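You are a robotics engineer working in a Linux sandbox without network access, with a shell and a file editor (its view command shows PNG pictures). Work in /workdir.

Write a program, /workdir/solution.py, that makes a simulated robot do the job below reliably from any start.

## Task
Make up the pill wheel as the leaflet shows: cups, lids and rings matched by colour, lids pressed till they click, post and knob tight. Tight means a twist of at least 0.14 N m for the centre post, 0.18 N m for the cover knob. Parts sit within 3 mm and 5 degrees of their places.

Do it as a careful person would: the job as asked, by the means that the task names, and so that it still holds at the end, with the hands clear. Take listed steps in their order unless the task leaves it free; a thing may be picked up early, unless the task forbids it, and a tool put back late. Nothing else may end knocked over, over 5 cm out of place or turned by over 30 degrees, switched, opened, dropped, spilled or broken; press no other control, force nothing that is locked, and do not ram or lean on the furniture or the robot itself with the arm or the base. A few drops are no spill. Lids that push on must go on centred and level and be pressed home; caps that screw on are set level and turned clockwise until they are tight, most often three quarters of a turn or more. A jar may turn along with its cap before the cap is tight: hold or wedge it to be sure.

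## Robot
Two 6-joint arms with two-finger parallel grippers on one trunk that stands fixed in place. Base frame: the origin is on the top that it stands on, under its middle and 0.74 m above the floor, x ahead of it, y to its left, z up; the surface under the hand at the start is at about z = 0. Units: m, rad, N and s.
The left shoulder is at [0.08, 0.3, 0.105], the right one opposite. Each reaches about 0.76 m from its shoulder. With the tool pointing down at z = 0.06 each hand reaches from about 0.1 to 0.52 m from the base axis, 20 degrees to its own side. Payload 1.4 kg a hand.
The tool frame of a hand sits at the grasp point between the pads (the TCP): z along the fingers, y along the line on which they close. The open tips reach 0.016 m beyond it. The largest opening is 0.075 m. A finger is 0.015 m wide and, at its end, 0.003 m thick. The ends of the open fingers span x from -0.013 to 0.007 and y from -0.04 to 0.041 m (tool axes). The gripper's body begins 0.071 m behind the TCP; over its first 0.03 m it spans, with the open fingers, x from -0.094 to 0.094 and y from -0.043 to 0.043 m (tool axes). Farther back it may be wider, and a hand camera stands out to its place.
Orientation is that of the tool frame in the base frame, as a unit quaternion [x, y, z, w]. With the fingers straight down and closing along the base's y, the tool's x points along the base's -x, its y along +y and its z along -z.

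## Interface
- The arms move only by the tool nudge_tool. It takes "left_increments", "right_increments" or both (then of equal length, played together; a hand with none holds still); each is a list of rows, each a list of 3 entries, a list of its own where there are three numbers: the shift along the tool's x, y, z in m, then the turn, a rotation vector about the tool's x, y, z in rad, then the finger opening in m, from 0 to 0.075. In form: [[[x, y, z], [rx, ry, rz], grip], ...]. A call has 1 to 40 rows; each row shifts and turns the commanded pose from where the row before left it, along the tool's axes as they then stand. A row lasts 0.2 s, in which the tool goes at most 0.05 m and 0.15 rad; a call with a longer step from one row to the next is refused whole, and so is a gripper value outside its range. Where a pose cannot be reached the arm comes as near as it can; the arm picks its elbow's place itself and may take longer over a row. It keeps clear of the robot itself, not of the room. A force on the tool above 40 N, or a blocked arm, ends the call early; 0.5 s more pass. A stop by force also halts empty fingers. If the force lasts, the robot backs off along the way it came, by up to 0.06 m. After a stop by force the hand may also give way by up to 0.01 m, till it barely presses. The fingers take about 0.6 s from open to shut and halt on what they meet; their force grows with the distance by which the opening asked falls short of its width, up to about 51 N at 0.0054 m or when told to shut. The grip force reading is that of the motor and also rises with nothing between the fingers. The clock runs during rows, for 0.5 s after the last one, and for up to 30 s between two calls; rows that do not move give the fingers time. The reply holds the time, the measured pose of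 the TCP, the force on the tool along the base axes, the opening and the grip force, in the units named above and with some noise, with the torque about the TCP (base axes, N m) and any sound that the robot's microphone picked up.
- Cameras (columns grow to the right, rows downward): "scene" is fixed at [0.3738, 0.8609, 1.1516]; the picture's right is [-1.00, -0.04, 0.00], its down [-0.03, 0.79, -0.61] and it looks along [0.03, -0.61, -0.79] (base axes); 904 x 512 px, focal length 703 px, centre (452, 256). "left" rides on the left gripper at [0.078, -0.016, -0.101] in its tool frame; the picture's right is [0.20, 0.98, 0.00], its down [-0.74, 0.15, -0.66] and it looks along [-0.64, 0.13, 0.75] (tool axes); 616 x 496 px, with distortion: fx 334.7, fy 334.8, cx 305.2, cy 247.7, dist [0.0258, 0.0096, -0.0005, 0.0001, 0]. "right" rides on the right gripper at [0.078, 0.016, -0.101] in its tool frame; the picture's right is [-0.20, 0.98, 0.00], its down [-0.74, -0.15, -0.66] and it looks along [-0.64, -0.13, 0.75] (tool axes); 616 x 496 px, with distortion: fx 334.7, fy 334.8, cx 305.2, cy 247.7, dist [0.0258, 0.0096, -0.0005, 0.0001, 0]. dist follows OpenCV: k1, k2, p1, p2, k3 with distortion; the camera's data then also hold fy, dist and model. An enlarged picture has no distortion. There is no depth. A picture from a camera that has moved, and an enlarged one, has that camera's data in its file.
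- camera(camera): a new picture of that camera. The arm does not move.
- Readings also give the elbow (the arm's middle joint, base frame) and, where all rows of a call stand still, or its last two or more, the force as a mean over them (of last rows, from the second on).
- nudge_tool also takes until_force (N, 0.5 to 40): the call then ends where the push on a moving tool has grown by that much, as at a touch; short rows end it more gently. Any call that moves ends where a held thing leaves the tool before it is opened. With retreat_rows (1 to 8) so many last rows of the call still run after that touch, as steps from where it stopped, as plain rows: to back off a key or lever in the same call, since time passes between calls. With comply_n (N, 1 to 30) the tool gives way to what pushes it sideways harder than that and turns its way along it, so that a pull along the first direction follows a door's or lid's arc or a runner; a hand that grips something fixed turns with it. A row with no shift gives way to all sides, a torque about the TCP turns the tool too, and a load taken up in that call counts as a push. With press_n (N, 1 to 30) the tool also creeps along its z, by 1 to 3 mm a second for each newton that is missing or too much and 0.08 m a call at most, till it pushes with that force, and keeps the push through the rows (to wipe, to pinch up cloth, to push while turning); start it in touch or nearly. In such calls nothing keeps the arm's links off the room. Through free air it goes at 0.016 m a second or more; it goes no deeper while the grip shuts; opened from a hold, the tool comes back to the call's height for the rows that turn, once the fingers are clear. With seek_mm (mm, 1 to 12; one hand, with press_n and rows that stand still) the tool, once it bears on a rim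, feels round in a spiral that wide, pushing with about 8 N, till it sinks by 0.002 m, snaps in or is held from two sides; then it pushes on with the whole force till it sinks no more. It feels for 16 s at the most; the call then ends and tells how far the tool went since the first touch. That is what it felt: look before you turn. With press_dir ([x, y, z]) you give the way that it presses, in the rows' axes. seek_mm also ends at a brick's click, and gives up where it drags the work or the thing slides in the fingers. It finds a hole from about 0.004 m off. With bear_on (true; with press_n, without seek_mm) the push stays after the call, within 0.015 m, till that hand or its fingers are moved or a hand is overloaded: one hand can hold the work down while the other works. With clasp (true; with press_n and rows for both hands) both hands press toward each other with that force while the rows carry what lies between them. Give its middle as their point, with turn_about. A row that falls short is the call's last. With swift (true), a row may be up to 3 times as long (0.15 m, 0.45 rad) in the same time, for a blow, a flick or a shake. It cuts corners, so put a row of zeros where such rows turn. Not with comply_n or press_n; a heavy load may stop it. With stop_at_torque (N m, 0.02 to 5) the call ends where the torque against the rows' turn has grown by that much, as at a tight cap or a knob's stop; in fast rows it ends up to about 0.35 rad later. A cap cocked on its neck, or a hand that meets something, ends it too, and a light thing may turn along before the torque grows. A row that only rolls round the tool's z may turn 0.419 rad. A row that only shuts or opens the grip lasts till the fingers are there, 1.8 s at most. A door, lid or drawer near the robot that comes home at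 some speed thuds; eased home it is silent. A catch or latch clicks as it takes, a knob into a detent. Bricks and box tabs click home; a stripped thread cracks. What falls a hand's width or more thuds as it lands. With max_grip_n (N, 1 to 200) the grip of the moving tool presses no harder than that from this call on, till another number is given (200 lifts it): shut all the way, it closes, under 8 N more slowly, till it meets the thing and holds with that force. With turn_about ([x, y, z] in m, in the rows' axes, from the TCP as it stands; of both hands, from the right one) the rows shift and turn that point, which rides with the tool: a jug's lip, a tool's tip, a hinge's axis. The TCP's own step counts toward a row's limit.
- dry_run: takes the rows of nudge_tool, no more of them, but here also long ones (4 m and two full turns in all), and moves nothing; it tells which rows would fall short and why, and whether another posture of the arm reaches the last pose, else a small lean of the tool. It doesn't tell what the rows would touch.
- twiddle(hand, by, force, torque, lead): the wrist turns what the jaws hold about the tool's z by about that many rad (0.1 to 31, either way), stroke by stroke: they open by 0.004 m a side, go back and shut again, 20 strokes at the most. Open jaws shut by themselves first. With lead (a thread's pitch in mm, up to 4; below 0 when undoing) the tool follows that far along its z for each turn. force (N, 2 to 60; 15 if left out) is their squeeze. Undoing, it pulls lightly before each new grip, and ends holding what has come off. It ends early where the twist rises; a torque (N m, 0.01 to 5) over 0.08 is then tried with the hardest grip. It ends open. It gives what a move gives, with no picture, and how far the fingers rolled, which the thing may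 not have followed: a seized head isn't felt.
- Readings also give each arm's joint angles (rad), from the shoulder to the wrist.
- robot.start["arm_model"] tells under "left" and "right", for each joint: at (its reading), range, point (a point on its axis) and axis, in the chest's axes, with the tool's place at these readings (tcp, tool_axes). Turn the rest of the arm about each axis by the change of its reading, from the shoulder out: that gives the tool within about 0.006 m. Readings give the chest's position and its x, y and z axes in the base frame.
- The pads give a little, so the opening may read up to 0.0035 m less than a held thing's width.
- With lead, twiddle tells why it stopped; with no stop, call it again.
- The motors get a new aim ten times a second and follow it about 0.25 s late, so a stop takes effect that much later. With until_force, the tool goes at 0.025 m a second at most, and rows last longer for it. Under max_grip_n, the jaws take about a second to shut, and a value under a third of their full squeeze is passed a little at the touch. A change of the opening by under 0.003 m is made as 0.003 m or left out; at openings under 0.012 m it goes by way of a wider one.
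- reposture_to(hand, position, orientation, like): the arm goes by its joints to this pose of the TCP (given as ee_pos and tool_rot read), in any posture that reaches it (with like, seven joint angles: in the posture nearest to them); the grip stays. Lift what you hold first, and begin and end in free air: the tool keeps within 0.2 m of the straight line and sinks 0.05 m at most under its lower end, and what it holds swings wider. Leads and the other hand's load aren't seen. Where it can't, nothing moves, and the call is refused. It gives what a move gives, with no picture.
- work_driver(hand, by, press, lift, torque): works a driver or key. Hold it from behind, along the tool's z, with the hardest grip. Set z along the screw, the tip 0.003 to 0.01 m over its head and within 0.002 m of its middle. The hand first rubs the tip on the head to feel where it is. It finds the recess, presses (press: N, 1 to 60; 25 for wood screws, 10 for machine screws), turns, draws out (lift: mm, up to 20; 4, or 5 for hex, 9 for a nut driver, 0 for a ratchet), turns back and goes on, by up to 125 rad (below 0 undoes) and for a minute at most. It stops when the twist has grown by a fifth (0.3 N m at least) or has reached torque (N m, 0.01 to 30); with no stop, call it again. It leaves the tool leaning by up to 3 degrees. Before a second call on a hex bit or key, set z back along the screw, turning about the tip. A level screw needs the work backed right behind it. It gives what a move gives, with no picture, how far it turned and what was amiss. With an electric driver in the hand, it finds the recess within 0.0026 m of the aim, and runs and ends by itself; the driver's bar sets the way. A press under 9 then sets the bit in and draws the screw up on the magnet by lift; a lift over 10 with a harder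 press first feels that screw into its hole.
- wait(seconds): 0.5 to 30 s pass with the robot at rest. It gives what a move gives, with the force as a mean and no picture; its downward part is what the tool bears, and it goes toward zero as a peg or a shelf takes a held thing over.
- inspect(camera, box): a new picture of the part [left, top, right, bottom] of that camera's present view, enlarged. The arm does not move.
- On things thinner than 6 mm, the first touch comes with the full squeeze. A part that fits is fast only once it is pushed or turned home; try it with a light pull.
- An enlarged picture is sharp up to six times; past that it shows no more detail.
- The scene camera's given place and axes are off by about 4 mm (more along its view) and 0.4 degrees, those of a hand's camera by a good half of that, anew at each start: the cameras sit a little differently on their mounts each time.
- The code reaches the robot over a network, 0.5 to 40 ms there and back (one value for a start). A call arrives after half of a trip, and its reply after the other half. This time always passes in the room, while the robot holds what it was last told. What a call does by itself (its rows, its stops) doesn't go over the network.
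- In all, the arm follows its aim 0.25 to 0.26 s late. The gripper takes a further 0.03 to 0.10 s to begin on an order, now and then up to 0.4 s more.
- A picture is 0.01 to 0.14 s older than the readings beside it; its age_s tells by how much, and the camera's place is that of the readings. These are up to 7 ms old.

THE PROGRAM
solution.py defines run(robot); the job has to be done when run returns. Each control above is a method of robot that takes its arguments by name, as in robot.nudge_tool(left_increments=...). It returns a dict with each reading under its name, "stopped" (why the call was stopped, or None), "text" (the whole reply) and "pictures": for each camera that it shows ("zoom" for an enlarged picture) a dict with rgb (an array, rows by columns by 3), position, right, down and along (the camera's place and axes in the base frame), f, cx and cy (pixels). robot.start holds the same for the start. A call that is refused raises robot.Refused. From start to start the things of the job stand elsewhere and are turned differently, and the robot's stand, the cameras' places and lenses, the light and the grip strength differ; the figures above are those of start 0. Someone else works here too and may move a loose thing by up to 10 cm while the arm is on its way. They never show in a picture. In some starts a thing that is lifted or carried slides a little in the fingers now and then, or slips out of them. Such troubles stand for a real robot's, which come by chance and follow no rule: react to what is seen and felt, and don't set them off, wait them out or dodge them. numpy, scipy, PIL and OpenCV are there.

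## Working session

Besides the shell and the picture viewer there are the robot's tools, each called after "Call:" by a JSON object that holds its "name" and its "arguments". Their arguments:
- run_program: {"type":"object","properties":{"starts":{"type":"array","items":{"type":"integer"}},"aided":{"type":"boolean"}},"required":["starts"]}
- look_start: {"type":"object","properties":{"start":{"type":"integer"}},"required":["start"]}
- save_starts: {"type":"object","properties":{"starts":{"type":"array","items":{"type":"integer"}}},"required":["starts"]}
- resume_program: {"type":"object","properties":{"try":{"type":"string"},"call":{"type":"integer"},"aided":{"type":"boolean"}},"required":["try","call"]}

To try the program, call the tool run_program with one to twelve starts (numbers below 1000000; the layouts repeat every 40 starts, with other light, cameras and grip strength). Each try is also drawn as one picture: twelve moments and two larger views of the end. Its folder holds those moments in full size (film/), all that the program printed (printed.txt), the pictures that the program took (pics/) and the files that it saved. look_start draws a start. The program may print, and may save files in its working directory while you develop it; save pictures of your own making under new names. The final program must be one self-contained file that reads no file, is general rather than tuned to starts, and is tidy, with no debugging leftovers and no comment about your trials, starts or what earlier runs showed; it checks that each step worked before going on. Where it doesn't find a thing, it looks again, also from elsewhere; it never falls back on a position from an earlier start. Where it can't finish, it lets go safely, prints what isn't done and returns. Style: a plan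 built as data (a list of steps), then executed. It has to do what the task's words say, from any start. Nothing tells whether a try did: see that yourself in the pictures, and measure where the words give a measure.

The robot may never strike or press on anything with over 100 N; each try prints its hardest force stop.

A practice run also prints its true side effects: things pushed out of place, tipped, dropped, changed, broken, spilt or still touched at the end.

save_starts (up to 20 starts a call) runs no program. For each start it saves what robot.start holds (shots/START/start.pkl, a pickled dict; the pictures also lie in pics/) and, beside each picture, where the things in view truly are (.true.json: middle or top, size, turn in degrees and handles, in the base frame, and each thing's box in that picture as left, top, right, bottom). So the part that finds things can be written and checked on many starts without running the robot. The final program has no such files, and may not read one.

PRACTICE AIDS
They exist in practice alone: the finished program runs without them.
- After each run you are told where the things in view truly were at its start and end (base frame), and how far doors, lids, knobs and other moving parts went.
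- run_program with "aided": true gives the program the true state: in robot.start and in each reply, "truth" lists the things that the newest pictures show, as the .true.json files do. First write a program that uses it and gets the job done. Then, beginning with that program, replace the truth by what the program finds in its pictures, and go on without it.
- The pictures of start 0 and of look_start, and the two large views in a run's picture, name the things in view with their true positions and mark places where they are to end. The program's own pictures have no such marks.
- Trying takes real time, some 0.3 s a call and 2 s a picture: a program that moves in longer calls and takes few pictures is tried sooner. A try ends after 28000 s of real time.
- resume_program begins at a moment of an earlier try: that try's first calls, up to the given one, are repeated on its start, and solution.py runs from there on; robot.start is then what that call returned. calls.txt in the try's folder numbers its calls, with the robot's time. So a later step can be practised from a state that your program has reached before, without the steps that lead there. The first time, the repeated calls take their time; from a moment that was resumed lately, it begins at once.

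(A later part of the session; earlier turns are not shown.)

Call:
{"name": "run_program", "arguments": {"starts": [16,5,45], "aided": true}}

```text
start 16: the program ran to its end; ended at 92 s after 81 calls; force stops 0; side effects: none; picture: runs/005_start16/film.png
truly, at the start (base frame, m): pill wheel base middle [0.302, 0.26, 0.013], turned -89.0 degrees; red pill cup middle [0.223, 0.398, 0.014], turned -94.0 degrees; orange pill cup middle [0.163, 0.493, 0.014], turned -148.0 degrees; yellow pill cup middle [0.377, 0.57, 0.014], turned 132.0 degrees; green pill cup middle [0.208, 0.666, 0.014], turned -156.0 degrees; blue pill cup middle [0.366, 0.42, 0.014], turned 4.0 degrees; purple pill cup middle [0.307, 0.416, 0.014], turned 26.0 degrees; pink pill cup middle [0.309, 0.481, 0.014], turned -123.0 degrees; clear cover middle [0.542, 0.507, 0.029], turned -173.0 degrees; red cup lid middle [0.199, 0.07, 0.006], turned 100.0 degrees; orange cup lid middle [0.472, -0.048, 0.006], turned -32.0 degrees; yellow cup lid middle [0.254, 0.115, 0.006], turned 1.0 degrees; green cup lid middle [0.386, -0.007, 0.006], turned 14.0 degrees; blue cup lid middle [0.302, -0.188, 0.006], turned 177.0 degrees; purple cup lid middle [0.266, 0.005, 0.006], turned 113.0 degrees; pink cup lid middle [0.391, 0.08, 0.006], turned 53.0 degrees
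truly, at the end (base frame, m): pill wheel base middle [0.302, 0.26, 0.013], turned -89.0 degrees; red pill cup middle [0.223, 0.398, 0.014], turned -94.0 degrees; yellow pill cup middle [0.377, 0.57, 0.014], turned 132.0 degrees; purple pill cup middle [0.307, 0.416, 0.014], turned 26.0 degrees; pink pill cup middle [0.309, 0.481, 0.014], turned -123.0 degrees; clear cover middle [0.542, 0.507, 0.029], turned -173.0 degrees; red cup lid middle [0.199, 0.07, 0.006], turned 100.0 degrees; orange cup lid middle [0.472, -0.048, 0.006], turned -32.0 degrees; yellow cup lid middle [0.254, 0.115, 0.006], turned 1.0 degrees; green cup lid middle [0.386, -0.007, 0.006], turned 14.0 degrees; blue cup lid middle [0.302, -0.188, 0.006], turned 177.0 degrees; purple cup lid middle [0.266, 0.005, 0.006], turned 113.0 degrees; pink cup lid middle [0.391, 0.08, 0.006], turned 53.0 degrees; centre post middle [0.442, 0.159, 0.013], turned 82.0 degrees; cover knob middle [0.478, 0.085, 0.009], turned -54.0 degrees; leaflet middle [0.632, 0.093, 0.133], turned -92.0 degrees
, 0.054, 0.0, 1.845, 1.232, 1.56, -0.843] None {}
25 55.6 [0.2766, 0.2815, 0.1161] [ -0.9  -8.7 -11.9] F [0.2, -1.3, 2.7] T [0.12, 0.07, -0.08] o 0.075 0.1 q [0.063, -0.183, 0.0, 2.012, 1.166, 1.613, 0.271] None {}
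26 57.7 [0.3047, 0.2342, 0.1365] [ -0.2  -0.7 -74.9] F [0.1, 1.9, -0.5] T [0.06, -0.02, -0.08] o 0.075 0.1 q [0.098, -0.065, 0.0, 1.841, 1.358, 1.581, 1.405] None {}
27 60.5 [0.2338, 0.2827, 0.1158] [-0.1  8.3  8.5] F [6.2, 1.1, 3.1] T [-0.09, 0.1, 0.09] o 0.075 0.0 q [0.106, -0.07, 0.0, 1.965, 1.391, 1.569, -0.04] None {}
28 62.4 [0.2888, 0.2918, 0.1514] [-0.5  0.2 59.5] F [0.0, -0.8, -0.3] T [0.0, 0.06, 0.05] o 0.075 0.0 q [0.187, -0.059, 0.0, 1.78, 1.421, 1.58, -0.852] None {}
29 65.7 [0.2698, 0.2447, 0.143] [ -2.6  -6.2 -50.5] F [5.7, 0.9, 3.8] T [-0.07, 0.1, -0.06] o 0.075 0.0 q [0.157, -0.185, 0.0, 1.906, 1.358, 1.665, 1.037] None {}
30 68.1 [0.2527, 0.2546, 0.105] [-0.6 -0.1 18.3] F [1.8, 0.7, 2.8] T [0.04, 0.07, 0.06] o 0.075 0.1 q [0.255, -0.112, 0.0, 2.011, 1.243, 1.581, -0.065] None {}
31 69.0 [0.27, 0.2897, 0.1241] [  3.1 -11.4  28.6] F [0.2, -1.5, -1.9] T [0.04, -0.05, 0.11] o 0.075 0.1 q [0.065, -0.255, 0.0, 2.035, 1.178, 1.482, -0.428] None {}
32 71.3 [0.326, 0.2592, 0.0918] [  0.5  -0.4 -38.6] F [-3.4, -0.7, -1.7] T [0.0, -0.06, -0.08] o 0.075 0.1 q [0.042, 0.108, 0.0, 1.841, 1.182, 1.566, 0.716] None {}
33 73.2 [0.3013, 0.2649, 0.0729] [ 0.2 -6.8  3.6] F [-5.2, -0.4, -1.8] T [0.05, -0.08, 0.13] o 0.075 0.0 q [0.138, -0.028, 0.0, 2.047, 1.005, 1.58, 0.075] None {}
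34 75.6 [0.2721, 0.2447, 0.0837] [ -0.1  -0.5 -67.6] F [1.0, -0.8, 0.4] T [0.02, -0.07, -0.09] o 0.075 0.0 q [0.068, -0.154, 0.0, 2.133, 1.159, 1.578, 1.248] None {}
35 79.9 [0.2971, 0.2679, 0.0851] [-3.9  6.9 71.5] F [-4.0, 2.6, -1.9] T [-0.02, -0.03, -0.04] o 0.075 0.0 q [0.344, 0.058, 0.0, 1.955, 1.218, 1.662, -0.902] None {}
36 84.0 [0.309, 0.2483, 0.1423] [  0.   -0.5 -67.8] F [2.8, 0.1, 1.7] T [0.02, -0.03, -0.03] o 0.075 0.1 q [0.044, -0.028, 0.0, 1.784, 1.381, 1.576, 1.229] None {}
37 88.2 [0.2768, 0.2815, 0.0797] [ 0.6 -0.4 74.3] F [-2.2, 0.5, -0.9] T [-0.08, -0.05, 0.1] o 0.075 0.0 q [0.251, -0.12, 0.0, 2.117, 1.143, 1.559, -1.044] None {}
38 89.3 [0.3011, 0.2711, 0.1366] [-0.2 -0.9 78.6] F [2.2, -0.3, 1.8] T [-0.08, 0.04, 0.07] o 0.075 0.2 q [0.279, -0.059, 0.0, 1.836, 1.351, 1.569, -1.093] None {}
39 92.5 [0.2736, 0.2408, 0.1039] [  0.2   5.1 -21.9] F [4.4, -0.6, 1.5] T [0.05, 0.0, -0.09] o 0.075 0.2 q [0.145, 0.026, 0.0, 1.902, 1.295, 1.538, 0.525] None {}

start 5: the program ran to its end; ended at 92 s after 81 calls; force stops 0; side effects: none; picture: runs/005_start5/film.png
truly, at the start (base frame, m): pill wheel base middle [0.398, 0.157, 0.013], turned -129.0 degrees; red pill cup middle [0.568, 0.22, 0.014], turned 27.0 degrees; orange pill cup middle [0.551, 0.323, 0.014], turned 124.0 degrees; yellow pill cup middle [0.738, 0.309, 0.014], turned 126.0 degrees; green pill cup middle [0.695, 0.433, 0.014], turned 67.0 degrees; blue pill cup middle [0.329, 0.309, 0.014], turned -168.0 degrees; purple pill cup middle [0.642, 0.313, 0.014], turned 37.0 degrees; pink pill cup middle [0.455, 0.417, 0.014], turned -166.0 degrees; clear cover middle [0.777, 0.13, 0.029], turned 10.0 degrees; red cup lid middle [0.239, -0.095, 0.006], turned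 -5.0 degrees; orange cup lid middle [0.326, -0.103, 0.006], turned -126.0 degrees; yellow cup lid middle [0.323, 0.026, 0.006], turned -143.0 degrees; green cup lid middle [0.127, -0.179, 0.006], turned 7.0 degrees; blue cup lid middle [0.102, -0.02, 0.006], turned -154.0 degrees; purple cup lid middle [0.198, 0.01, 0.006], turned 88.0 degrees; pink cup lid middle [0.297, -0.03, 0.006], turned -39.0 degrees
truly, at the end (base frame, m): pill wheel base middle [0.398, 0.157, 0.013], turned -129.0 degrees; red pill cup middle [0.568, 0.22, 0.014], turned 27.0 degrees; yellow pill cup middle [0.738, 0.309, 0.014], turned 126.0 degrees; green pill cup middle [0.695, 0.433, 0.014], turned 67.0 degrees; blue pill cup middle [0.329, 0.309, 0.014], turned -168.0 degrees; pink pill cup middle [0.455, 0.417, 0.014], turned -166.0 degrees; clear cover middle [0.777, 0.13, 0.029], turned 10.0 degrees; red cup lid middle [0.239, -0.095, 0.006], turned -5.0 degrees; orange cup lid middle [0.326, -0.103, 0.006], turned -126.0 degrees; yellow cup lid middle [0.323, 0.026, 0.006], turned -143.0 degrees; green cup lid middle [0.127, -0.179, 0.006], turned 7.0 degrees; blue cup lid middle [0.102, -0.02, 0.006], turned -154.0 degrees; purple cup lid middle [0.198, 0.01, 0.006], turned 88.0 degrees; pink cup lid middle [0.297, -0.03, 0.006], turned -39.0 degrees; centre post middle [0.414, -0.062, 0.034], turned -55.0 degrees; cover knob middle [0.329, -0.197, 0.009], turned 172.0 degrees
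q [0.452, 0.539, 0.0, 1.211, 1.388, 1.559, -0.88] None {}
25 54.4 [0.3739, 0.1815, 0.1151] [-0.2 -8.8  1.8] F [6.0, -2.8, 1.9] T [-0.01, 0.07, -0.1] o 0.0749 0.0 q [0.347, 0.269, 0.0, 1.543, 1.185, 1.623, 0.311] None {}
26 56.6 [0.3972, 0.1337, 0.1394] [  0.6  -0.8 -61.3] F [3.1, -0.7, 0.9] T [0.03, -0.01, -0.08] o 0.0749 0.1 q [0.344, 0.415, 0.0, 1.264, 1.447, 1.576, 1.415] None {}
27 59.3 [0.3299, 0.1939, 0.1145] [-1.4  9.1 21.7] F [-4.7, 0.0, -2.5] T [0.09, -0.06, 0.05] o 0.0749 0.1 q [0.372, 0.386, 0.0, 1.443, 1.471, 1.566, -0.009] None {}
28 61.3 [0.3861, 0.1885, 0.1494] [-0.4 -0.1 73. ] F [-3.2, 0.8, -4.0] T [0.02, -0.13, 0.09] o 0.0749 0.1 q [0.428, 0.398, 0.0, 1.248, 1.491, 1.576, -0.846] None {}
29 64.7 [0.359, 0.1479, 0.145] [ -2.1  -6.8 -36.4] F [6.1, -2.5, 2.4] T [-0.05, 0.09, -0.08] o 0.0749 0.1 q [0.41, 0.272, 0.0, 1.419, 1.386, 1.676, 1.042] None {}
30 67.1 [0.3518, 0.1568, 0.1054] [-0.2 -0.5 31.6] F [3.6, -0.7, 2.1] T [-0.07, 0.06, 0.09] o 0.0749 0.0 q [0.471, 0.368, 0.0, 1.464, 1.302, 1.578, -0.082] None {}
31 68.0 [0.3737, 0.1972, 0.1233] [  4.5 -10.9  41.9] F [1.0, -1.2, -1.1] T [0.02, 0.0, 0.1] o 0.0749 0.0 q [0.328, 0.204, 0.0, 1.59, 1.164, 1.489, -0.4] None {}
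32 70.5 [0.4213, 0.1554, 0.0937] [  0.6  -0.6 -25. ] F [7.2, -2.0, 1.9] T [0.0, 0.1, -0.06] o 0.0749 0.1 q [0.302, 0.583, 0.0, 1.194, 1.353, 1.566, 0.738] None {}
33 72.3 [0.3978, 0.1664, 0.0711] [ 0.8 -6.3 17.4] F [4.9, -1.5, 1.0] T [0.04, 0.08, 0.05] o 0.0749 0.1 q [0.372, 0.428, 0.0, 1.503, 1.1, 1.58, 0.068] None {}
34 74.9 [0.3595, 0.1447, 0.083] [  0.2  -0.2 -54.2] F [4.5, -2.0, 1.1] T [0.06, 0.02, -0.09] o 0.0749 0.2 q [0.351, 0.29, 0.0, 1.658, 1.187, 1.571, 1.299] None {}
35 79.0 [0.3972, 0.166, 0.0854] [-4.9  6.5 85. ] F [0.8, -0.6, -1.1] T [0.04, -0.02, 0.04] o 0.0749 0.0 q [0.524, 0.525, 0.0, 1.346, 1.354, 1.67, -0.958] None {}
36 83.2 [0.3959, 0.1495, 0.1418] [  0.   -0.2 -54.7] F [9.1, -2.4, 3.3] T [0.02, 0.07, -0.07] o 0.0749 0.1 q [0.309, 0.424, 0.0, 1.241, 1.473, 1.573, 1.264] None {}
37 87.5 [0.3828, 0.1807, 0.0789] [ 0.8 -0.4 87.9] F [-3.6, 1.1, -1.8] T [0.01, -0.02, 0.08] o 0.0749 0.1 q [0.461, 0.358, 0.0, 1.583, 1.197, 1.559, -1.073] None {}
38 88.7 [0.405, 0.1674, 0.1378] [ 0.  -1.2 92.2] F [-5.6, 3.8, -3.0] T [-0.07, -0.06, 0.01] o 0.0749 0.0 q [0.473, 0.438, 0.0, 1.236, 1.45, 1.566, -1.136] None {}
39 92.0 [0.3717, 0.1391, 0.103] [-0.7  5.  -8. ] F [3.9, -1.0, -0.6] T [-0.03, 0.11, -0.08] o 0.0749 0.0 q [0.4, 0.538, 0.0, 1.244, 1.442, 1.541, 0.538] None {}

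start 45: the program ran to its end; ended at 91 s after 81 calls; force stops 0; side effects: none; picture: runs/005_start45/film.png
truly, at the start (base frame, m): pill wheel base middle [0.398, 0.157, 0.013], turned -129.0 degrees; red pill cup middle [0.568, 0.22, 0.014], turned 27.0 degrees; orange pill cup middle [0.551, 0.323, 0.014], turned 124.0 degrees; yellow pill cup middle [0.738, 0.309, 0.014], turned 126.0 degrees; green pill cup middle [0.695, 0.433, 0.014], turned 67.0 degrees; blue pill cup middle [0.329, 0.309, 0.014], turned -168.0 degrees; purple pill cup middle [0.642, 0.313, 0.014], turned 37.0 degrees; pink pill cup middle [0.455, 0.417, 0.014], turned -166.0 degrees; clear cover middle [0.777, 0.13, 0.029], turned 10.0 degrees; red cup lid middle [0.239, -0.095, 0.006], turned -5.0 degrees; orange cup lid middle [0.326, -0.103, 0.006], turned -126.0 degrees; yellow cup lid middle [0.323, 0.026, 0.006], turned -143.0 degrees; green cup lid middle [0.127, -0.179, 0.006], turned 7.0 degrees; blue cup lid middle [0.102, -0.02, 0.006], turned -154.0 degrees; purple cup lid middle [0.198, 0.01, 0.006], turned 88.0 degrees; pink cup lid middle [0.297, -0.03, 0.006], turned -39.0 degrees
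truly, at the end (base frame, m): pill wheel base middle [0.398, 0.157, 0.013], turned -129.0 degrees; red pill cup middle [0.568, 0.22, 0.014], turned 27.0 degrees; orange pill cup middle [0.551, 0.323, 0.014], turned 124.0 degrees; green pill cup middle [0.695, 0.433, 0.014], turned 67.0 degrees; blue pill cup middle [0.329, 0.309, 0.014], turned -168.0 degrees; purple pill cup middle [0.642, 0.313, 0.014], turned 37.0 degrees; pink pill cup middle [0.455, 0.417, 0.014], turned -166.0 degrees; clear cover middle [0.777, 0.13, 0.029], turned 10.0 degrees; red cup lid middle [0.239, -0.095, 0.006], turned -5.0 degrees; orange cup lid middle [0.326, -0.103, 0.006], turned -126.0 degrees; yellow cup lid middle [0.323, 0.026, 0.006], turned -143.0 degrees; green cup lid middle [0.127, -0.179, 0.006], turned 7.0 degrees; blue cup lid middle [0.102, -0.02, 0.006], turned -154.0 degrees; purple cup lid middle [0.198, 0.01, 0.006], turned 88.0 degrees; pink cup lid middle [0.297, -0.03, 0.006], turned -39.0 degrees; centre post middle [0.414, -0.062, 0.034], turned -55.0 degrees
452, 0.538, 0.0, 1.216, 1.382, 1.56, -0.887] None {}
25 53.8 [0.3733, 0.1811, 0.1152] [-0.2 -8.8  1.7] F [-2.9, 0.9, -0.8] T [-0.09, -0.07, -0.07] o 0.0751 0.0 q [0.349, 0.267, 0.0, 1.546, 1.185, 1.625, 0.314] None {}
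26 55.9 [0.3965, 0.1352, 0.1388] [  0.2  -0.4 -60.9] F [-7.7, 4.2, -4.0] T [0.03, -0.13, -0.03] o 0.0751 0.0 q [0.34, 0.421, 0.0, 1.258, 1.456, 1.574, 1.403] None {}
27 58.7 [0.3311, 0.1916, 0.1135] [-1.5  8.3 21.7] F [7.6, -1.8, 2.2] T [-0.05, 0.09, 0.06] o 0.0751 0.1 q [0.379, 0.382, 0.0, 1.45, 1.456, 1.569, 0.0] None {}
28 60.7 [0.3852, 0.1888, 0.1527] [-0.4  0.  73.2] F [-1.0, 1.2, -3.6] T [-0.03, -0.06, 0.0] o 0.0751 0.1 q [0.428, 0.4, 0.0, 1.234, 1.508, 1.576, -0.848] None {}
29 64.1 [0.3595, 0.1486, 0.1415] [ -2.   -6.5 -36.8] F [-5.2, 2.9, -3.9] T [-0.09, -0.06, -0.05] o 0.0751 0.0 q [0.405, 0.274, 0.0, 1.433, 1.375, 1.67, 1.044] None {}
30 66.5 [0.3523, 0.1572, 0.1067] [-0.2 -0.5 31.6] F [5.5, -2.2, 2.1] T [0.1, 0.01, 0.07] o 0.0751 0.0 q [0.468, 0.368, 0.0, 1.459, 1.307, 1.576, -0.082] None {}
31 67.5 [0.3728, 0.1954, 0.1209] [  4.3 -10.7  42.4] F [8.2, -2.7, 3.2] T [0.07, 0.08, 0.04] o 0.0751 0.0 q [0.335, 0.206, 0.0, 1.599, 1.157, 1.492, -0.4] None {}
32 69.8 [0.4222, 0.157, 0.0952] [  0.5  -0.3 -25.4] F [-9.0, 1.7, -2.8] T [-0.1, -0.06, -0.09] o 0.0751 0.1 q [0.298, 0.588, 0.0, 1.18, 1.365, 1.567, 0.74] None {}
33 71.7 [0.3974, 0.1675, 0.0709] [ 0.9 -6.2 17.2] F [4.7, -2.6, 3.3] T [0.11, 0.06, 0.07] o 0.0751 0.1 q [0.37, 0.428, 0.0, 1.506, 1.098, 1.58, 0.07] None {}
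34 74.3 [0.3595, 0.1438, 0.0837] [  0.5  -0.4 -54.1] F [7.7, -3.8, 1.4] T [0.09, 0.02, 0.07] o 0.0751 0.0 q [0.354, 0.286, 0.0, 1.662, 1.183, 1.571, 1.299] None {}
35 78.4 [0.3986, 0.1653, 0.0856] [-5.   6.3 85.2] F [4.4, -1.2, 1.3] T [-0.05, 0.03, 0.07] o 0.0751 0.0 q [0.524, 0.527, 0.0, 1.34, 1.354, 1.672, -0.96] None {}
36 82.6 [0.3959, 0.1499, 0.1421] [  0.   -0.4 -54.4] F [3.5, -1.6, 0.3] T [-0.01, -0.01, -0.05] o 0.0751 0.0 q [0.309, 0.426, 0.0, 1.239, 1.475, 1.576, 1.258] None {}
37 87.0 [0.382, 0.1801, 0.0778] [ 0.6 -0.4 87.9] F [7.7, -3.9, 2.3] T [0.09, 0.05, 0.07] o 0.0751 0.0 q [0.463, 0.356, 0.0, 1.588, 1.194, 1.559, -1.072] None {}
38 88.2 [0.4048, 0.1682, 0.1391] [-0.1 -0.9 92.3] F [-7.2, 3.3, -5.1] T [-0.06, -0.06, 0.02] o 0.0751 0.1 q [0.471, 0.44, 0.0, 1.229, 1.459, 1.567, -1.136] None {}
39 91.3 [0.3708, 0.1393, 0.1033] [-0.6  5.2 -8.5] F [-5.3, 1.4, -2.2] T [-0.01, -0.04, -0.08] o 0.0751 0.1 q [0.398, 0.534, 0.0, 1.251, 1.442, 1.539, 0.543] None {}
```

```bash
cd /workdir; ls runs/005_start5 ; python3 - <<'E'
import json,glob,pickle,collections
C=collections.Counter()
for s in range(40):
    T={}
    for c in ['scene','left','right']:
        for t in json.load(open(f'/workdir/shots/{s}/pics/000_{c}.true.json'))['things']:
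            T[t['name']]=t
    for n,t in T.items(): C[(n.split()[-1],t['tilt'],tuple(t['size']),tuple(t['foot_top_z']))]+=1
for k,v in C.items(): print(k,v)
from PIL import Image
W=Image.new('RGB',(616*3,496*2))
for j,s in enumerate([16,5,45]):
    d=pickle.load(open(f'runs/005_start{s}/log.pkl','rb'))
    for i,k in enumerate([2,12]): W.paste(Image.fromarray(d['log'][k]['pic']['rgb']),(j*616,i*496))
W.save('view/a.png')
E
```

```text
calls.txt
film
film.png
log.pkl
pics
printed.txt
solution.py
('base', 0, (0.2, 0.2, 0.025), (0.0, 0.025)) 40
('cup', 0, (0.035, 0.035, 0.028), (0.0, 0.028)) 267
('cover', 0, (0.169, 0.169, 0.057), (0.0, 0.057)) 40
('lid', 0, (0.036, 0.036, 0.011), (0.0, 0.011)) 269
('post', 90, (0.026, 0.026, 0.068), (0.0, 0.026)) 14
('knob', 0, (0.03, 0.03, 0.018), (0.0, 0.018)) 7
('leaflet', 0, (0.42, 0.193, 0.265), (0.0, 0.265)) 1
('post', 0, (0.026, 0.026, 0.068), (0.0, 0.068)) 2
```

View /workdir/view/a.png

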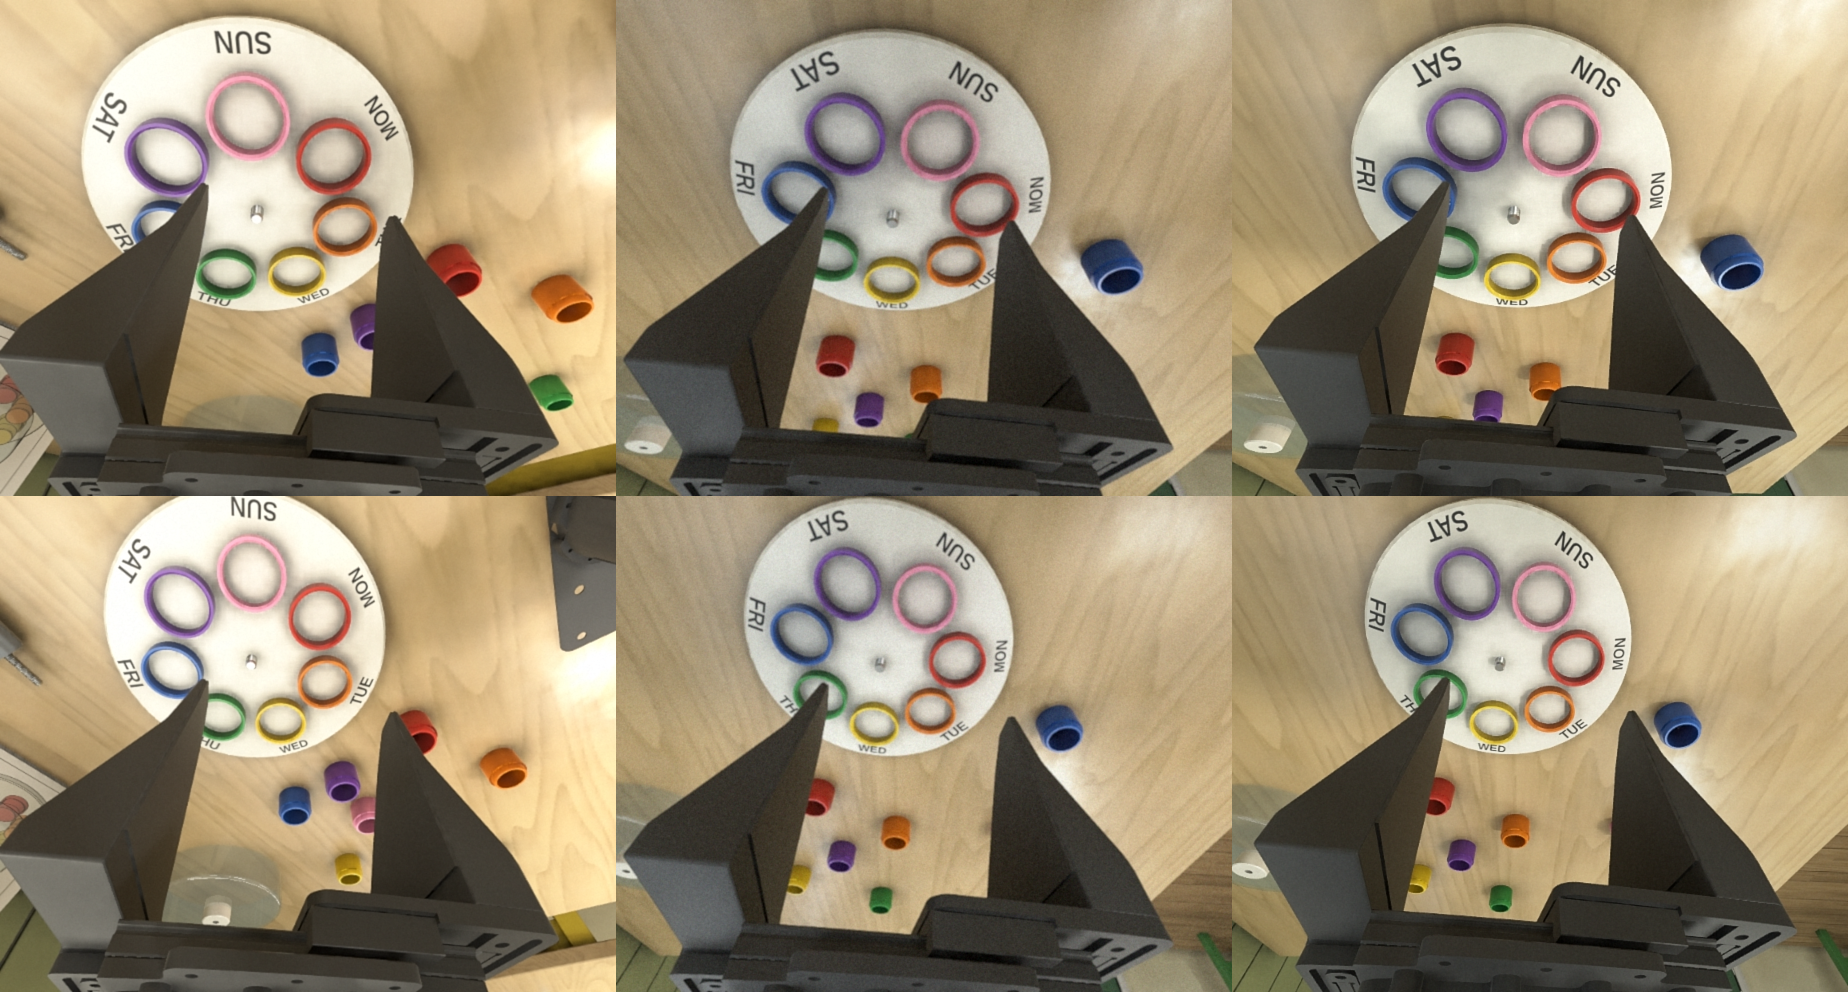

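```bash
cd /workdir; python3 -c "import matplotlib; print(matplotlib.__version__)"; cat > dev/col.py <<'E'
import json,pickle,numpy as np,cv2
# colour statistics of the parts relative to the table, from truth boxes
pts={}
tabs=[]
for s in range(40):
    st=pickle.load(open(f'shots/{s}/start.pkl','rb'))
    for c in ['scene','left','right']:
        rgb=st['pictures'][c]['rgb'].astype(np.float32)
        hsv=cv2.cvtColor(rgb/255,cv2.COLOR_RGB2HSV)
        m=(hsv[...,0]>22)&(hsv[...,0]<48)&(hsv[...,1]>0.2)&(hsv[...,1]<0.65)&(hsv[...,2]>0.45)
        for t in json.load(open(f'shots/{s}/pics/000_{c}.true.json'))['things']:
            if 'box' not in t or not ('cup' in t['name'] or 'knob' in t['name'] or 'post' in t['name']): continue
            l,tp,r,b=t['box']; w=r-l;h=b-tp
            if min(w,h)<0.75*max(w,h) or w<10: continue
            ctx=(slice(max(0,tp-2*h),b+2*h),slice(max(0,l-2*w),r+2*w))
            if m[ctx].sum()<50: continue
            tab=np.median(rgb[ctx][m[ctx]],0); tabs.append(tab)
            p=rgb[int(tp+.2*h):int(b-.2*h),int(l+.2*w):int(r-.2*w)].reshape(-1,3)
            pts.setdefault(t['name'],[]).append((np.median(p,0),tab,c))
tabs=np.array(tabs)
ht=cv2.cvtColor(tabs[None]/255,cv2.COLOR_RGB2HSV)[0]
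print('table hsv pct',np.percentile(ht,[0,5,50,95,100],axis=0).round(2))
ref=np.array([200,168,120.],np.float32)
for n,v in sorted(pts.items()):
    a=np.array([x[0] for x in v]); t=np.array([x[1] for x in v])
    g=ref/t; g/=g.mean(1,keepdims=True)
    out=[]
    for k,b in (('raw',a),('bal',a*g)):
        h=cv2.cvtColor(b[None].astype(np.float32)/255,cv2.COLOR_RGB2HSV)[0]
        if 'red' in n or 'pink' in n: h[:,0]=(h[:,0]+180)%360-180
        out.append(k+' H%s S%s'%(np.percentile(h[:,0],[3,50,97]).round(0),np.percentile(h[:,1],[3,50,97]).round(2)))
    print(n,len(v),*out,'V/tab',np.percentile(a.max(1)/t.max(1),[3,50,97]).round(2))
E
python3 dev/col.py
```

```text
table hsv pct [[29.52  0.23  0.48]
 [32.24  0.3   0.59]
 [36.52  0.39  0.73]
 [40.    0.46  0.87]
 [43.33  0.52  0.94]]
blue cup lid 40 raw H[217. 219. 222.] S[0.4  0.59 0.67] bal H[216. 218. 223.] S[0.39 0.59 0.67] V/tab [0.78 0.93 1.04]
blue pill cup 53 raw H[202. 220. 230.] S[0.25 0.56 0.66] bal H[197. 219. 231.] S[0.22 0.55 0.67] V/tab [0.31 0.46 0.61]
centre post 7 raw H[ 37.  39. 178.] S[0.06 0.21 0.29] bal H[ 34.  38. 144.] S[0.09 0.13 0.32] V/tab [0.58 0.72 1.11]
cover knob 10 raw H[161. 167. 176.] S[0.53 0.56 0.61] bal H[167. 170. 171.] S[0.54 0.57 0.61] V/tab [0.62 0.77 0.8 ]
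green cup lid 49 raw H[113. 123. 131.] S[0.31 0.5  0.56] bal H[105. 123. 127.] S[0.36 0.49 0.55] V/tab [0.71 0.86 0.94]
green pill cup 43 raw H[100. 113. 123.] S[0.4  0.55 0.59] bal H[ 98. 111. 119.] S[0.39 0.56 0.6 ] V/tab [0.29 0.46 0.64]
orange cup lid 41 raw H[25. 27. 30.] S[0.59 0.79 0.86] bal H[25. 27. 29.] S[0.65 0.79 0.85] V/tab [1.15 1.22 1.31]
orange pill cup 43 raw H[21. 25. 28.] S[0.73 0.87 0.94] bal H[22. 25. 28.] S[0.74 0.88 0.94] V/tab [0.4  0.71 0.96]
pink cup lid 42 raw H[nan nan nan] S[nan nan nan] bal H[nan nan nan] S[nan nan nan] V/tab [nan nan nan]
pink pill cup 54 raw H[-16.  -6.  -1.] S[0.35 0.44 0.49] bal H[-15.  -5.   3.] S[0.38 0.44 0.5 ] V/tab [0.51 0.77 1.07]
purple cup lid 36 raw H[268. 276. 284.] S[0.39 0.5  0.53] bal H[274. 278. 287.] S[0.35 0.5  0.53] V/tab [0.7  0.86 0.93]
purple pill cup 61 raw H[270. 288. 314.] S[0.31 0.48 0.57] bal H[278. 287. 326.] S[0.3  0.48 0.55] V/tab [0.29 0.49 0.62]
red cup lid 38 raw H[3. 6. 7.] S[0.57 0.72 0.78] bal H[5. 6. 7.] S[0.6  0.73 0.76] V/tab [0.99 1.07 1.13]
red pill cup 55 raw H[ 5.  8. 20.] S[0.5  0.81 0.9 ] bal H[ 5.  8. 23.] S[0.51 0.81 0.88] V/tab [0.35 0.67 0.88]
yellow cup lid 35 raw H[45. 49. 55.] S[0.58 0.74 0.84] bal H[46. 49. 52.] S[0.62 0.76 0.83] V/tab [1.1  1.22 1.28]
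yellow pill cup 57 raw H[41. 45. 49.] S[0.73 0.87 0.91] bal H[41. 45. 47.] S[0.74 0.87 0.9 ] V/tab [0.55 0.86 1.04]Traceback (most recent call last):
  File "<string>", line 1, in <module>
    import matplotlib; print(matplotlib.__version__)
    ^^^^^^^^^^^^^^^^^
ModuleNotFoundError: No module named 'matplotlib'
numpy/_core/fromnumeric.py:3860: RuntimeWarning: Mean of empty slice.
  return _methods._mean(a, axis=axis, dtype=dtype,
numpy/_core/_methods.py:136: RuntimeWarning: invalid value encountered in divide
  ret = um.true_divide(
```

```bash
cd /workdir; cat > dev/vis0.py <<'E'
import numpy as np, cv2, json, pickle
from scipy.spatial.transform import Rotation as Rot
from scipy.optimize import least_squares
from PIL import Image
COL=['red','orange','yellow','green','blue','purple','pink']
HUE=dict(red=(-6,16,.55),orange=(16,34,.62),yellow=(37,62,.6),green=(85,148,.28),teal=(150,190,.3),blue=(200,245,.3),purple=(250,305,.25),pink=(310,368,.16))
def load(path):
    p=json.load(open(path[:-4]+'.json')); p['rgb']=np.array(Image.open(path).convert('RGB')); return p
class View:
    def __init__(s,p):
        s.K=np.array([[p['f'],0,p['cx']],[0,p.get('fy',p['f']),p['cy']],[0,0,1.]])
        s.rgb=p['rgb']
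        if 'dist' in p: s.rgb=cv2.undistort(s.rgb,s.K,np.array(p['dist'],float))
        s.R=Rot.from_matrix(np.array([p['right'],p['down'],p['along']]).T).as_matrix(); s.t=np.array(p['position'],float)
        s.f=s.rgb.astype(np.float32)
        s.hsv=cv2.cvtColor(cv2.GaussianBlur(s.f,(0,0),0.7)/255,cv2.COLOR_RGB2HSV)
    def mask(s,c):
        lo,hi,sm=HUE[c]; h,sa,v=s.hsv[...,0],s.hsv[...,1],s.hsv[...,2]
        m=((h-lo)%360<hi-lo)&(sa>sm)&(v>0.1)
        if c=='pink': m&=sa<0.55
        return m
    def proj(s,X,R=None,t=None):
        R=s.R if R is None else R; t=s.t if t is None else t
        c=(np.asarray(X)-t)@R
        return c[...,:2]/c[...,2:]*[s.K[0,0],s.K[1,1]]+s.K[:2,2]
    def on(s,uv,z):
        d=s.R@np.linalg.solve(s.K,[uv[0],uv[1],1]); return s.t+d*(z-s.t[2])/d[2]
def circ(c,r,z,a):
    return np.stack([c[0]+r*np.cos(a),c[1]+r*np.sin(a),np.full_like(a,z)],-1)
def samp(img,P):
    return cv2.remap(img,P[...,0].astype(np.float32),P[...,1].astype(np.float32),cv2.INTER_LINEAR)
def edges(v,mask,uv,n,reach):
    o=np.arange(-reach-3,reach+3.01,0.5)
    P=uv[:,None]+n[:,None]*o[None,:,None]
    m=samp(mask.astype(np.float32),P)>0.5; c=samp(v.f,P)
    out=np.full(len(uv),np.nan)
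    for i in range(len(uv)):
        k=[j for j in range(5,len(o)-6) if m[i,j-2:j+1].all() and not m[i,j+1:j+5].any()]
        if not k: continue
        j=min(k,key=lambda j:abs(o[j]))
        a,b=c[i,j-3],c[i,j+4]
        if b.max()<0.45*np.percentile(v.f[::16,::16].max(-1),70) : continue
        d=a-b; w=np.clip((c[i,j-3:j+5]-b)@d/(d@d+1e-6),0,1)
        out[i]=o[j-3]+0.5*(w.sum()-0.5)
    return out
E
cat > dev/geo1.py <<'E'
import sys; sys.path.insert(0,'dev')
from vis0 import *
v=View(load('runs/003_start16/pics/006_zoom.png'))
a=np.linspace(0,2*np.pi,48,endpoint=False)
cen={}
for c in COL:
    m=v.mask(c).astype(np.uint8); n,l,st,ce=cv2.connectedComponentsWithStats(m)
    best=min([i for i in range(1,n) if st[i,4]>800],key=lambda i:np.linalg.norm(ce[i]-[450,256]))
    x,y,w,h=st[best,:4]; cen[c]=v.on([x+w/2,y+h/2],0.015)
B=np.mean(list(cen.values()),0)
for c in COL: d=cen[c]-B; print(c,np.hypot(*d[:2]),np.degrees(np.arctan2(d[1],d[0])))
print(B)
def model(x):
    bx,by,yaw,Rc,Ro,Ri,h=x; out=[]
    z0=0.01
    for k,c in enumerate(COL):
        an=yaw-k*2*np.pi/7; C=np.array([bx+Rc*np.cos(an),by+Rc*np.sin(an)])
        far=(np.stack([np.cos(a),np.sin(a)],1)@(C-v.t[:2]))>0
        Xo=circ(C,Ro,z0,a); Xo[far,2]+=h
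        Xi=circ(C,Ri,z0,a); Xi[~far,2]+=h
        out.append((c,Xo,Xo+0.0005*np.stack([np.cos(a),np.sin(a),0*a],1),np.stack([-np.sin(a),np.cos(a),0*a],1)))
        out.append((c,Xi,Xi-0.0005*np.stack([np.cos(a),np.sin(a),0*a],1),np.stack([-np.sin(a),np.cos(a),0*a],1)))
    return out
d=cen['red']-B
x=np.array([B[0],B[1],np.arctan2(d[1],d[0]),0.053,0.021,0.018,0.008])
for it in range(4):
    T=[];N=[]
    for c,X,Xn,tn in model(x):
        uv=v.proj(X); t=v.proj(X+0.0005*tn)-uv; n=np.stack([t[:,1],-t[:,0]],1); n/=np.linalg.norm(n,axis=1,keepdims=True); n*=np.sign(((v.proj(Xn)-uv)*n).sum(1))[:,None]
        e=edges(v,v.mask(c),uv,n,5); T.append(uv+n*e[:,None]); N.append(n)
    T=np.concatenate(T);N=np.concatenate(N); ok=np.isfinite(T[:,0])
    f=lambda x:((np.concatenate([v.proj(m[1]) for m in model(x)])-T)*N).sum(1)[ok]
    r=least_squares(f,x,loss='soft_l1',f_scale=0.3,x_scale=0.001); x=r.x
    print(x.round(5),ok.mean(),np.median(np.abs(r.fun)))
im=cv2.resize(v.rgb,None,fx=2,fy=2,interpolation=cv2.INTER_CUBIC)
def dr(X,col):
    for u in v.proj(X): cv2.circle(im,tuple(np.round((u+0.5)*2-0.5).astype(int)),1,col,-1)
for m in model(x): dr(m[1],(0,0,0))
aa=np.linspace(0,2*np.pi,200)
dr(circ(x[:2],0.1,0.01,aa),(255,0,0)); dr(circ(x[:2],0.1,0.0,aa),(0,0,255)); dr(circ(x[:2],0.004,0.025,a),(255,0,0));dr(circ(x[:2],0.004,0.01,a),(0,0,255))
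Image.fromarray(im[100:980,380:1440]).save('view/a.png')
E
python3 dev/geo1.py
```

```text
red 0.0582667034527137 -179.2703222763931
orange 0.058239161271365386 129.44259374821036
yellow 0.05817586576720674 77.99345835928814
green 0.05807398309749409 26.27280719087251
blue 0.058280857744872294 -24.84375191621845
purple 0.058055775865816006 -76.13903956436181
pink 0.05822785025894279 -127.82792183660625
[0.30116532 0.26243039 0.015     ]
[ 0.30128  0.26312 -3.12972  0.05756  0.02068  0.01766  0.00849] 0.33035714285714285 0.5628128143214195
[ 0.30129  0.26326 -3.12972  0.05811  0.02108  0.01826  0.00849] 0.9702380952380952 0.45481460912850014
[ 0.30129  0.26326 -3.12961  0.05812  0.02108  0.01826  0.00847] 0.9761904761904762 0.47968862844260296
[ 0.30129  0.26326 -3.12959  0.05812  0.02108  0.01827  0.00847] 0.9776785714285714 0.4803280340300955
```

View /workdir/view/a.png

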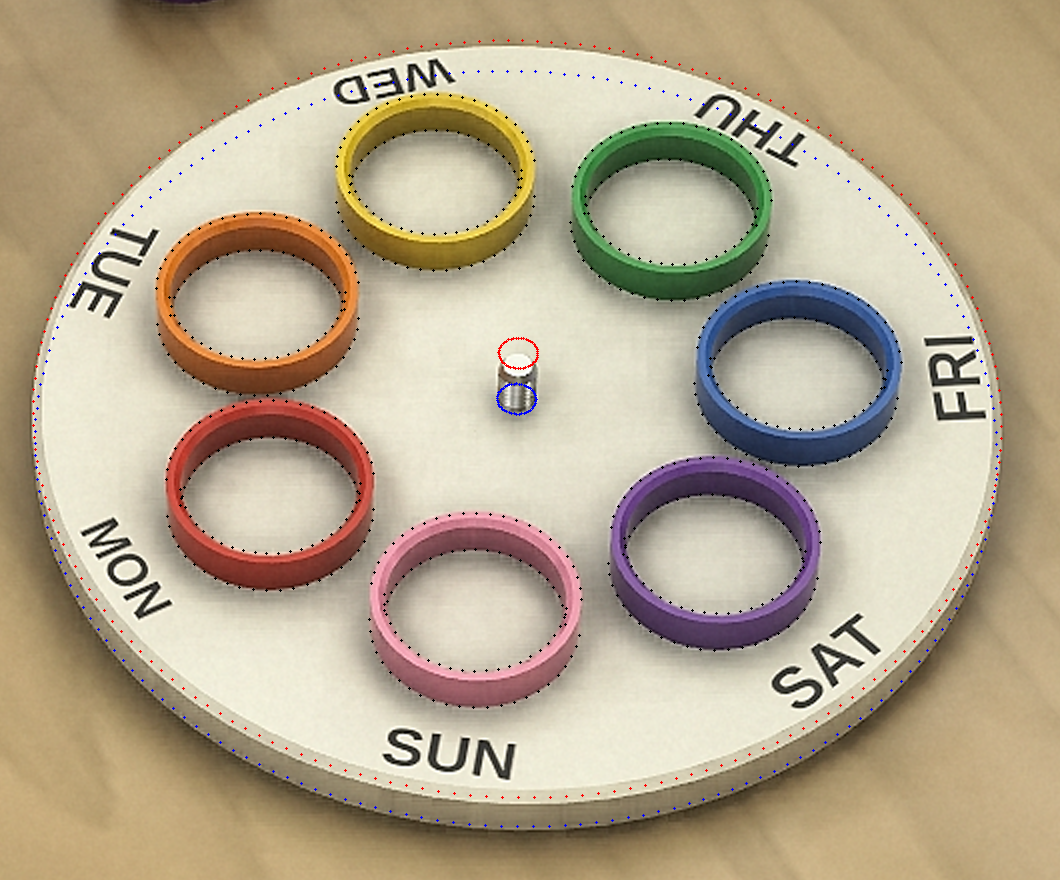

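```bash
cd /workdir; cat > dev/cal1.py <<'E'
import sys; sys.path.insert(0,'dev')
from vis0 import *
a=np.linspace(0,2*np.pi,32,endpoint=False)
Z0=0.012;H=0.009;RC=0.058;RO=0.021;RI=0.0182
def ringc(B,yaw): 
    an=yaw-np.arange(7)*2*np.pi/7
    return np.stack([B[0]+RC*np.cos(an),B[1]+RC*np.sin(an),np.full(7,Z0+H/2)],1)
def solve(v,B,yaw):
    C=ringc(B,yaw); obj=[];img=[]
    for k,c in enumerate(COL):
        m=v.mask(c).astype(np.uint8); cs,hi=cv2.findContours(m,cv2.RETR_CCOMP,cv2.CHAIN_APPROX_NONE)
        pu=v.proj(C[k]); best=None
        for cc,h in zip(cs,hi[0] if hi is not None else []):
            if h[3]>=0 and cv2.contourArea(cc)>150:
                x,y,w,hh=cv2.boundingRect(cs[h[3]]); u=np.array([x+w/2-.5,y+hh/2-.5])
                if np.linalg.norm(u-pu)<60 and (best is None or np.linalg.norm(u-pu)<np.linalg.norm(best-pu)): best=u
        if best is not None: obj.append(C[k]); img.append(best)
    if len(obj)<3: return None
    obj=np.array(obj);img=np.array(img)
    def pose(x): return Rot.from_rotvec(x[:3]).as_matrix()@v.R, v.t+x[3:]
    x=least_squares(lambda x:np.r_[(v.proj(obj,*pose(x))-img).ravel(),x[:3]/0.1,x[3:]/0.02],np.zeros(6)).x
    e=np.stack([np.cos(a),np.sin(a),0*a],1); tn=np.stack([-np.sin(a),np.cos(a),0*a],1)
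    M={c:v.mask(c) for c in COL}
    for it in range(3):
        R,t=pose(x); XX=[];T=[];N=[]
        for k,c in enumerate(COL):
            for r,sg in ((RO,1),(RI,-1)):
                X=circ(C[k],r,Z0,a); far=((X-t)*e).sum(1)*sg>0; X[far,2]+=H
                uv=v.proj(X,R,t); tt=v.proj(X+0.0005*tn,R,t)-uv; n=np.stack([tt[:,1],-tt[:,0]],1); n/=np.linalg.norm(n,axis=1,keepdims=True); n*=np.sign(((v.proj(X+sg*e*0.0005,R,t)-uv)*n).sum(1))[:,None]
                ed=edges(v,M[c],uv,n,3); ok=np.isfinite(ed)
                XX.append(X[ok]);T.append((uv+n*ed[:,None])[ok]);N.append(n[ok])
        XX,T,N=map(np.concatenate,(XX,T,N))
        r=least_squares(lambda y:((v.proj(XX,*pose(y[:6]))-T)*N).sum(1)+y[6],np.r_[x,0],loss='soft_l1',f_scale=0.3,x_scale='jac'); x=r.x[:6]
    return pose(x),len(XX),np.median(np.abs(r.fun)),r.x[6]
if __name__=='__main__':
  for s in [16,5,45]:
    d=pickle.load(open(f'runs/005_start{s}/log.pkl','rb')); t=d['T']['pill wheel base']
    out=[]
    for i,l in enumerate(d['log']):
        v=View(l['pic']); r=solve(v,t['centre'],np.radians(t['yaw']-90))
        if r is None: continue
        (R,p),n,res,b=r
        Rt=Rot.from_quat(l['r']['left_tool_rot']); pt=np.array(l['r']['left_ee_pos'])
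        dR=Rot.from_matrix(R@v.R.T); tcp=p+dR.apply(pt-v.t)
        if i<14: print(s,i,n,'%.2f %.2f'%(res,b),'rot w',np.degrees(dR.as_rotvec()).round(1),'tool',np.degrees(Rt.inv().apply(dR.as_rotvec())).round(1),'dTCP',((tcp-pt)*1000).round(1),'q6 %.2f'%l['r']['left_joint angles'][6])
        out.append(dict(R=R,p=p,Rn=v.R,pn=v.t,r=l['r'],n=n))
    pickle.dump(dict(out=out,model=d['model']),open(f'dev/cal_{s}.pkl','wb'))
E
python3 dev/cal1.py
```

```text
16 0 377 0.46 -0.73 rot w [0.5 2.6 1. ] tool [-0.2  2.6 -1. ] dTCP [-3.   5.  -3.2] q6 0.05
16 1 397 0.44 -0.70 rot w [0.7 3.7 0.6] tool [-3.2  2.  -0.5] dTCP [-3.2 -0.3 -3.7] q6 0.86
16 2 375 0.51 -0.65 rot w [0.8 4.1 1.1] tool [-3.3  2.6 -1.1] dTCP [-1.5  2.7 -3.9] q6 0.85
16 3 388 0.41 -0.52 rot w [0.3 4.1 0.8] tool [ 2.8  2.9 -1.4] dTCP [-1.2  0.3 -5.3] q6 -0.87
16 4 371 0.53 -0.88 rot w [0.7 3.1 1.1] tool [-0.5  3.1 -1.1] dTCP [-2.3  3.9 -2.7] q6 0.08
16 6 443 0.40 -0.54 rot w [0.7 3.9 0.8] tool [ 3.8  1.1 -0.8] dTCP [ 0.6  3.1 -5.1] q6 -1.28
16 7 384 0.52 -0.82 rot w [0.7 3.3 0.7] tool [-0.3  3.4 -0.7] dTCP [-3.6  2.1 -3.7] q6 -0.02
16 8 429 0.46 -0.72 rot w [0.6 3.5 1.1] tool [ 2.8  2.2 -1.1] dTCP [ 0.2  4.  -3.9] q6 -0.88
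16 9 350 0.36 -0.62 rot w [0.  3.8 0.6] tool [-3.2  2.2 -0.4] dTCP [-2.9 -1.1 -4.2] q6 0.95
16 10 378 0.49 -0.63 rot w [0.3 3.9 1.1] tool [ 2.6  2.9 -1.1] dTCP [-0.2  2.5 -3.2] q6 -0.74
16 11 354 0.52 -0.85 rot w [0.4 4.9 1. ] tool [ 0.4  4.9 -1.1] dTCP [-1.6  2.7 -5.7] q6 -0.11
16 12 404 0.52 -0.87 rot w [1.  3.4 0.8] tool [-3.2  1.6 -0.8] dTCP [-2.8 -0.9 -4.2] q6 0.91
16 13 432 0.40 -0.62 rot w [0.8 3.4 0.8] tool [-2.9  1.7 -1.2] dTCP [-1.8 -0.9 -2.9] q6 0.88
5 0 322 0.62 -0.99 rot w [-1.  -0.2  2.8] tool [ 1.  -0.3 -2.8] dTCP [-4.7 -0.1 -1.4] q6 0.02
5 1 368 0.49 -0.76 rot w [-0.9  0.1  2.7] tool [ 0.6  0.6 -2.7] dTCP [-2.2 -1.1 -1.8] q6 0.89
5 2 380 0.55 -0.64 rot w [-0.8  0.2  2.9] tool [ 0.6  0.5 -2.9] dTCP [-2.  -0.6 -2.2] q6 0.88
5 3 101 1.48 -0.12 rot w [-16.6  14.2   2.2] tool [19.3 -8.7 -5.8] dTCP [ 14.8  20.2 -13.6] q6 -0.83
5 4 346 0.46 -0.76 rot w [-1.  -0.1  2.8] tool [ 0.9 -0.4 -2.8] dTCP [-3.7  1.5 -2.8] q6 0.08
5 5 393 0.58 -0.77 rot w [-1.2  0.6  2.6] tool [ 0.7  0.6 -2.8] dTCP [-3.8 -0.9 -2. ] q6 0.45
5 6 434 0.47 -0.62 rot w [-1.   0.5  2.6] tool [ 0.3 -1.  -2.6] dTCP [-3.4  2.7 -3.4] q6 -1.29
5 7 368 0.49 -0.79 rot w [-1.2 -0.   2.4] tool [ 1.  -0.5 -2.5] dTCP [-5.7 -0.2 -2.6] q6 -0.03
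5 8 421 0.57 -0.67 rot w [-0.8  0.6  2.9] tool [ 0.8 -0.7 -2.9] dTCP [-3.6  3.1 -2.1] q6 -0.87
5 9 355 0.55 -0.82 rot w [-0.5  0.1  2.5] tool [ 0.2  0.5 -2.5] dTCP [-2.4 -2.9 -2.3] q6 1.00
5 10 373 0.54 -0.75 rot w [-0.6  0.5  2.9] tool [ 0.7 -0.3 -2.9] dTCP [-3.5  2.7 -2.2] q6 -0.72
5 11 413 0.51 -0.70 rot w [-1.2  1.   2.5] tool [ 0.8  0.4 -2.8] dTCP [-4.   0.7 -1.5] q6 -0.07
5 12 411 0.54 -0.71 rot w [-0.8 -0.2  2.7] tool [ 0.7  0.3 -2.7] dTCP [-3.2 -1.4 -2.2] q6 0.95
5 13 423 0.57 -0.70 rot w [-0.4 -0.4  2.7] tool [ 0.8 -0.1 -2.6] dTCP [-2.9 -2.8 -1.6] q6 0.92
45 0 313 0.48 -0.70 rot w [-0.8 -0.2  2.9] tool [ 0.8 -0.3 -2.9] dTCP [-2.6 -2.4  1. ] q6 0.02
45 1 373 0.44 -0.63 rot w [-0.4  0.3  2.9] tool [ 0.1  0.4 -2.9] dTCP [ 1.2 -1.5  0.6] q6 0.88
45 2 380 0.41 -0.36 rot w [-0.6  0.5  2.9] tool [ 0.3  0.8 -2.9] dTCP [ 0.9 -1.5 -0.1] q6 0.88
45 3 391 0.45 -0.46 rot w [-0.7  0.6  2.6] tool [ 0.4 -0.3 -2.7] dTCP [-4.7 -0.3 -0.1] q6 -0.83
45 4 342 0.33 -0.43 rot w [-0.8  0.1  2.8] tool [ 0.8 -0.1 -2.8] dTCP [-2.4 -0.7 -0.6] q6 0.08
45 5 406 0.42 -0.43 rot w [-1.2  0.5  2.8] tool [ 0.7  0.5 -3. ] dTCP [-2.  -2.5  0.2] q6 0.45
45 6 436 0.49 -0.48 rot w [-1.1 -0.1  3.1] tool [-0.3 -1.1 -3.1] dTCP [-4.8  2.4 -1. ] q6 -1.29
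45 7 371 0.38 -0.51 rot w [-0.9 -0.1  2.5] tool [ 0.7 -0.4 -2.6] dTCP [-4.7 -2.5 -0.7] q6 -0.02
45 8 430 0.44 -0.47 rot w [-0.8  0.2  3.1] tool [ 0.4 -0.7 -3. ] dTCP [-5.   0.6 -0.6] q6 -0.88
45 9 351 0.47 -0.57 rot w [-0.6  0.4  2.7] tool [ 0.   0.7 -2.7] dTCP [ 0.8 -2.6  0.2] q6 1.01
45 10 376 0.39 -0.42 rot w [-0.7  0.2  3. ] tool [ 0.5 -0.5 -3. ] dTCP [-3.8 -0.1 -0.2] q6 -0.72
45 11 425 0.41 -0.44 rot w [-1.   0.7  2.4] tool [ 0.5  0.2 -2.6] dTCP [-4.  -2.4  0. ] q6 -0.06
45 12 422 0.37 -0.43 rot w [-0.7 -0.1  2.6] tool [ 0.6  0.3 -2.6] dTCP [-0.2 -3.4  0.3] q6 0.95
45 13 428 0.41 -0.50 rot w [-0.5 -0.2  2.7] tool [ 0.7  0.  -2.7] dTCP [ 0.  -3.2  0.1] q6 0.93
```

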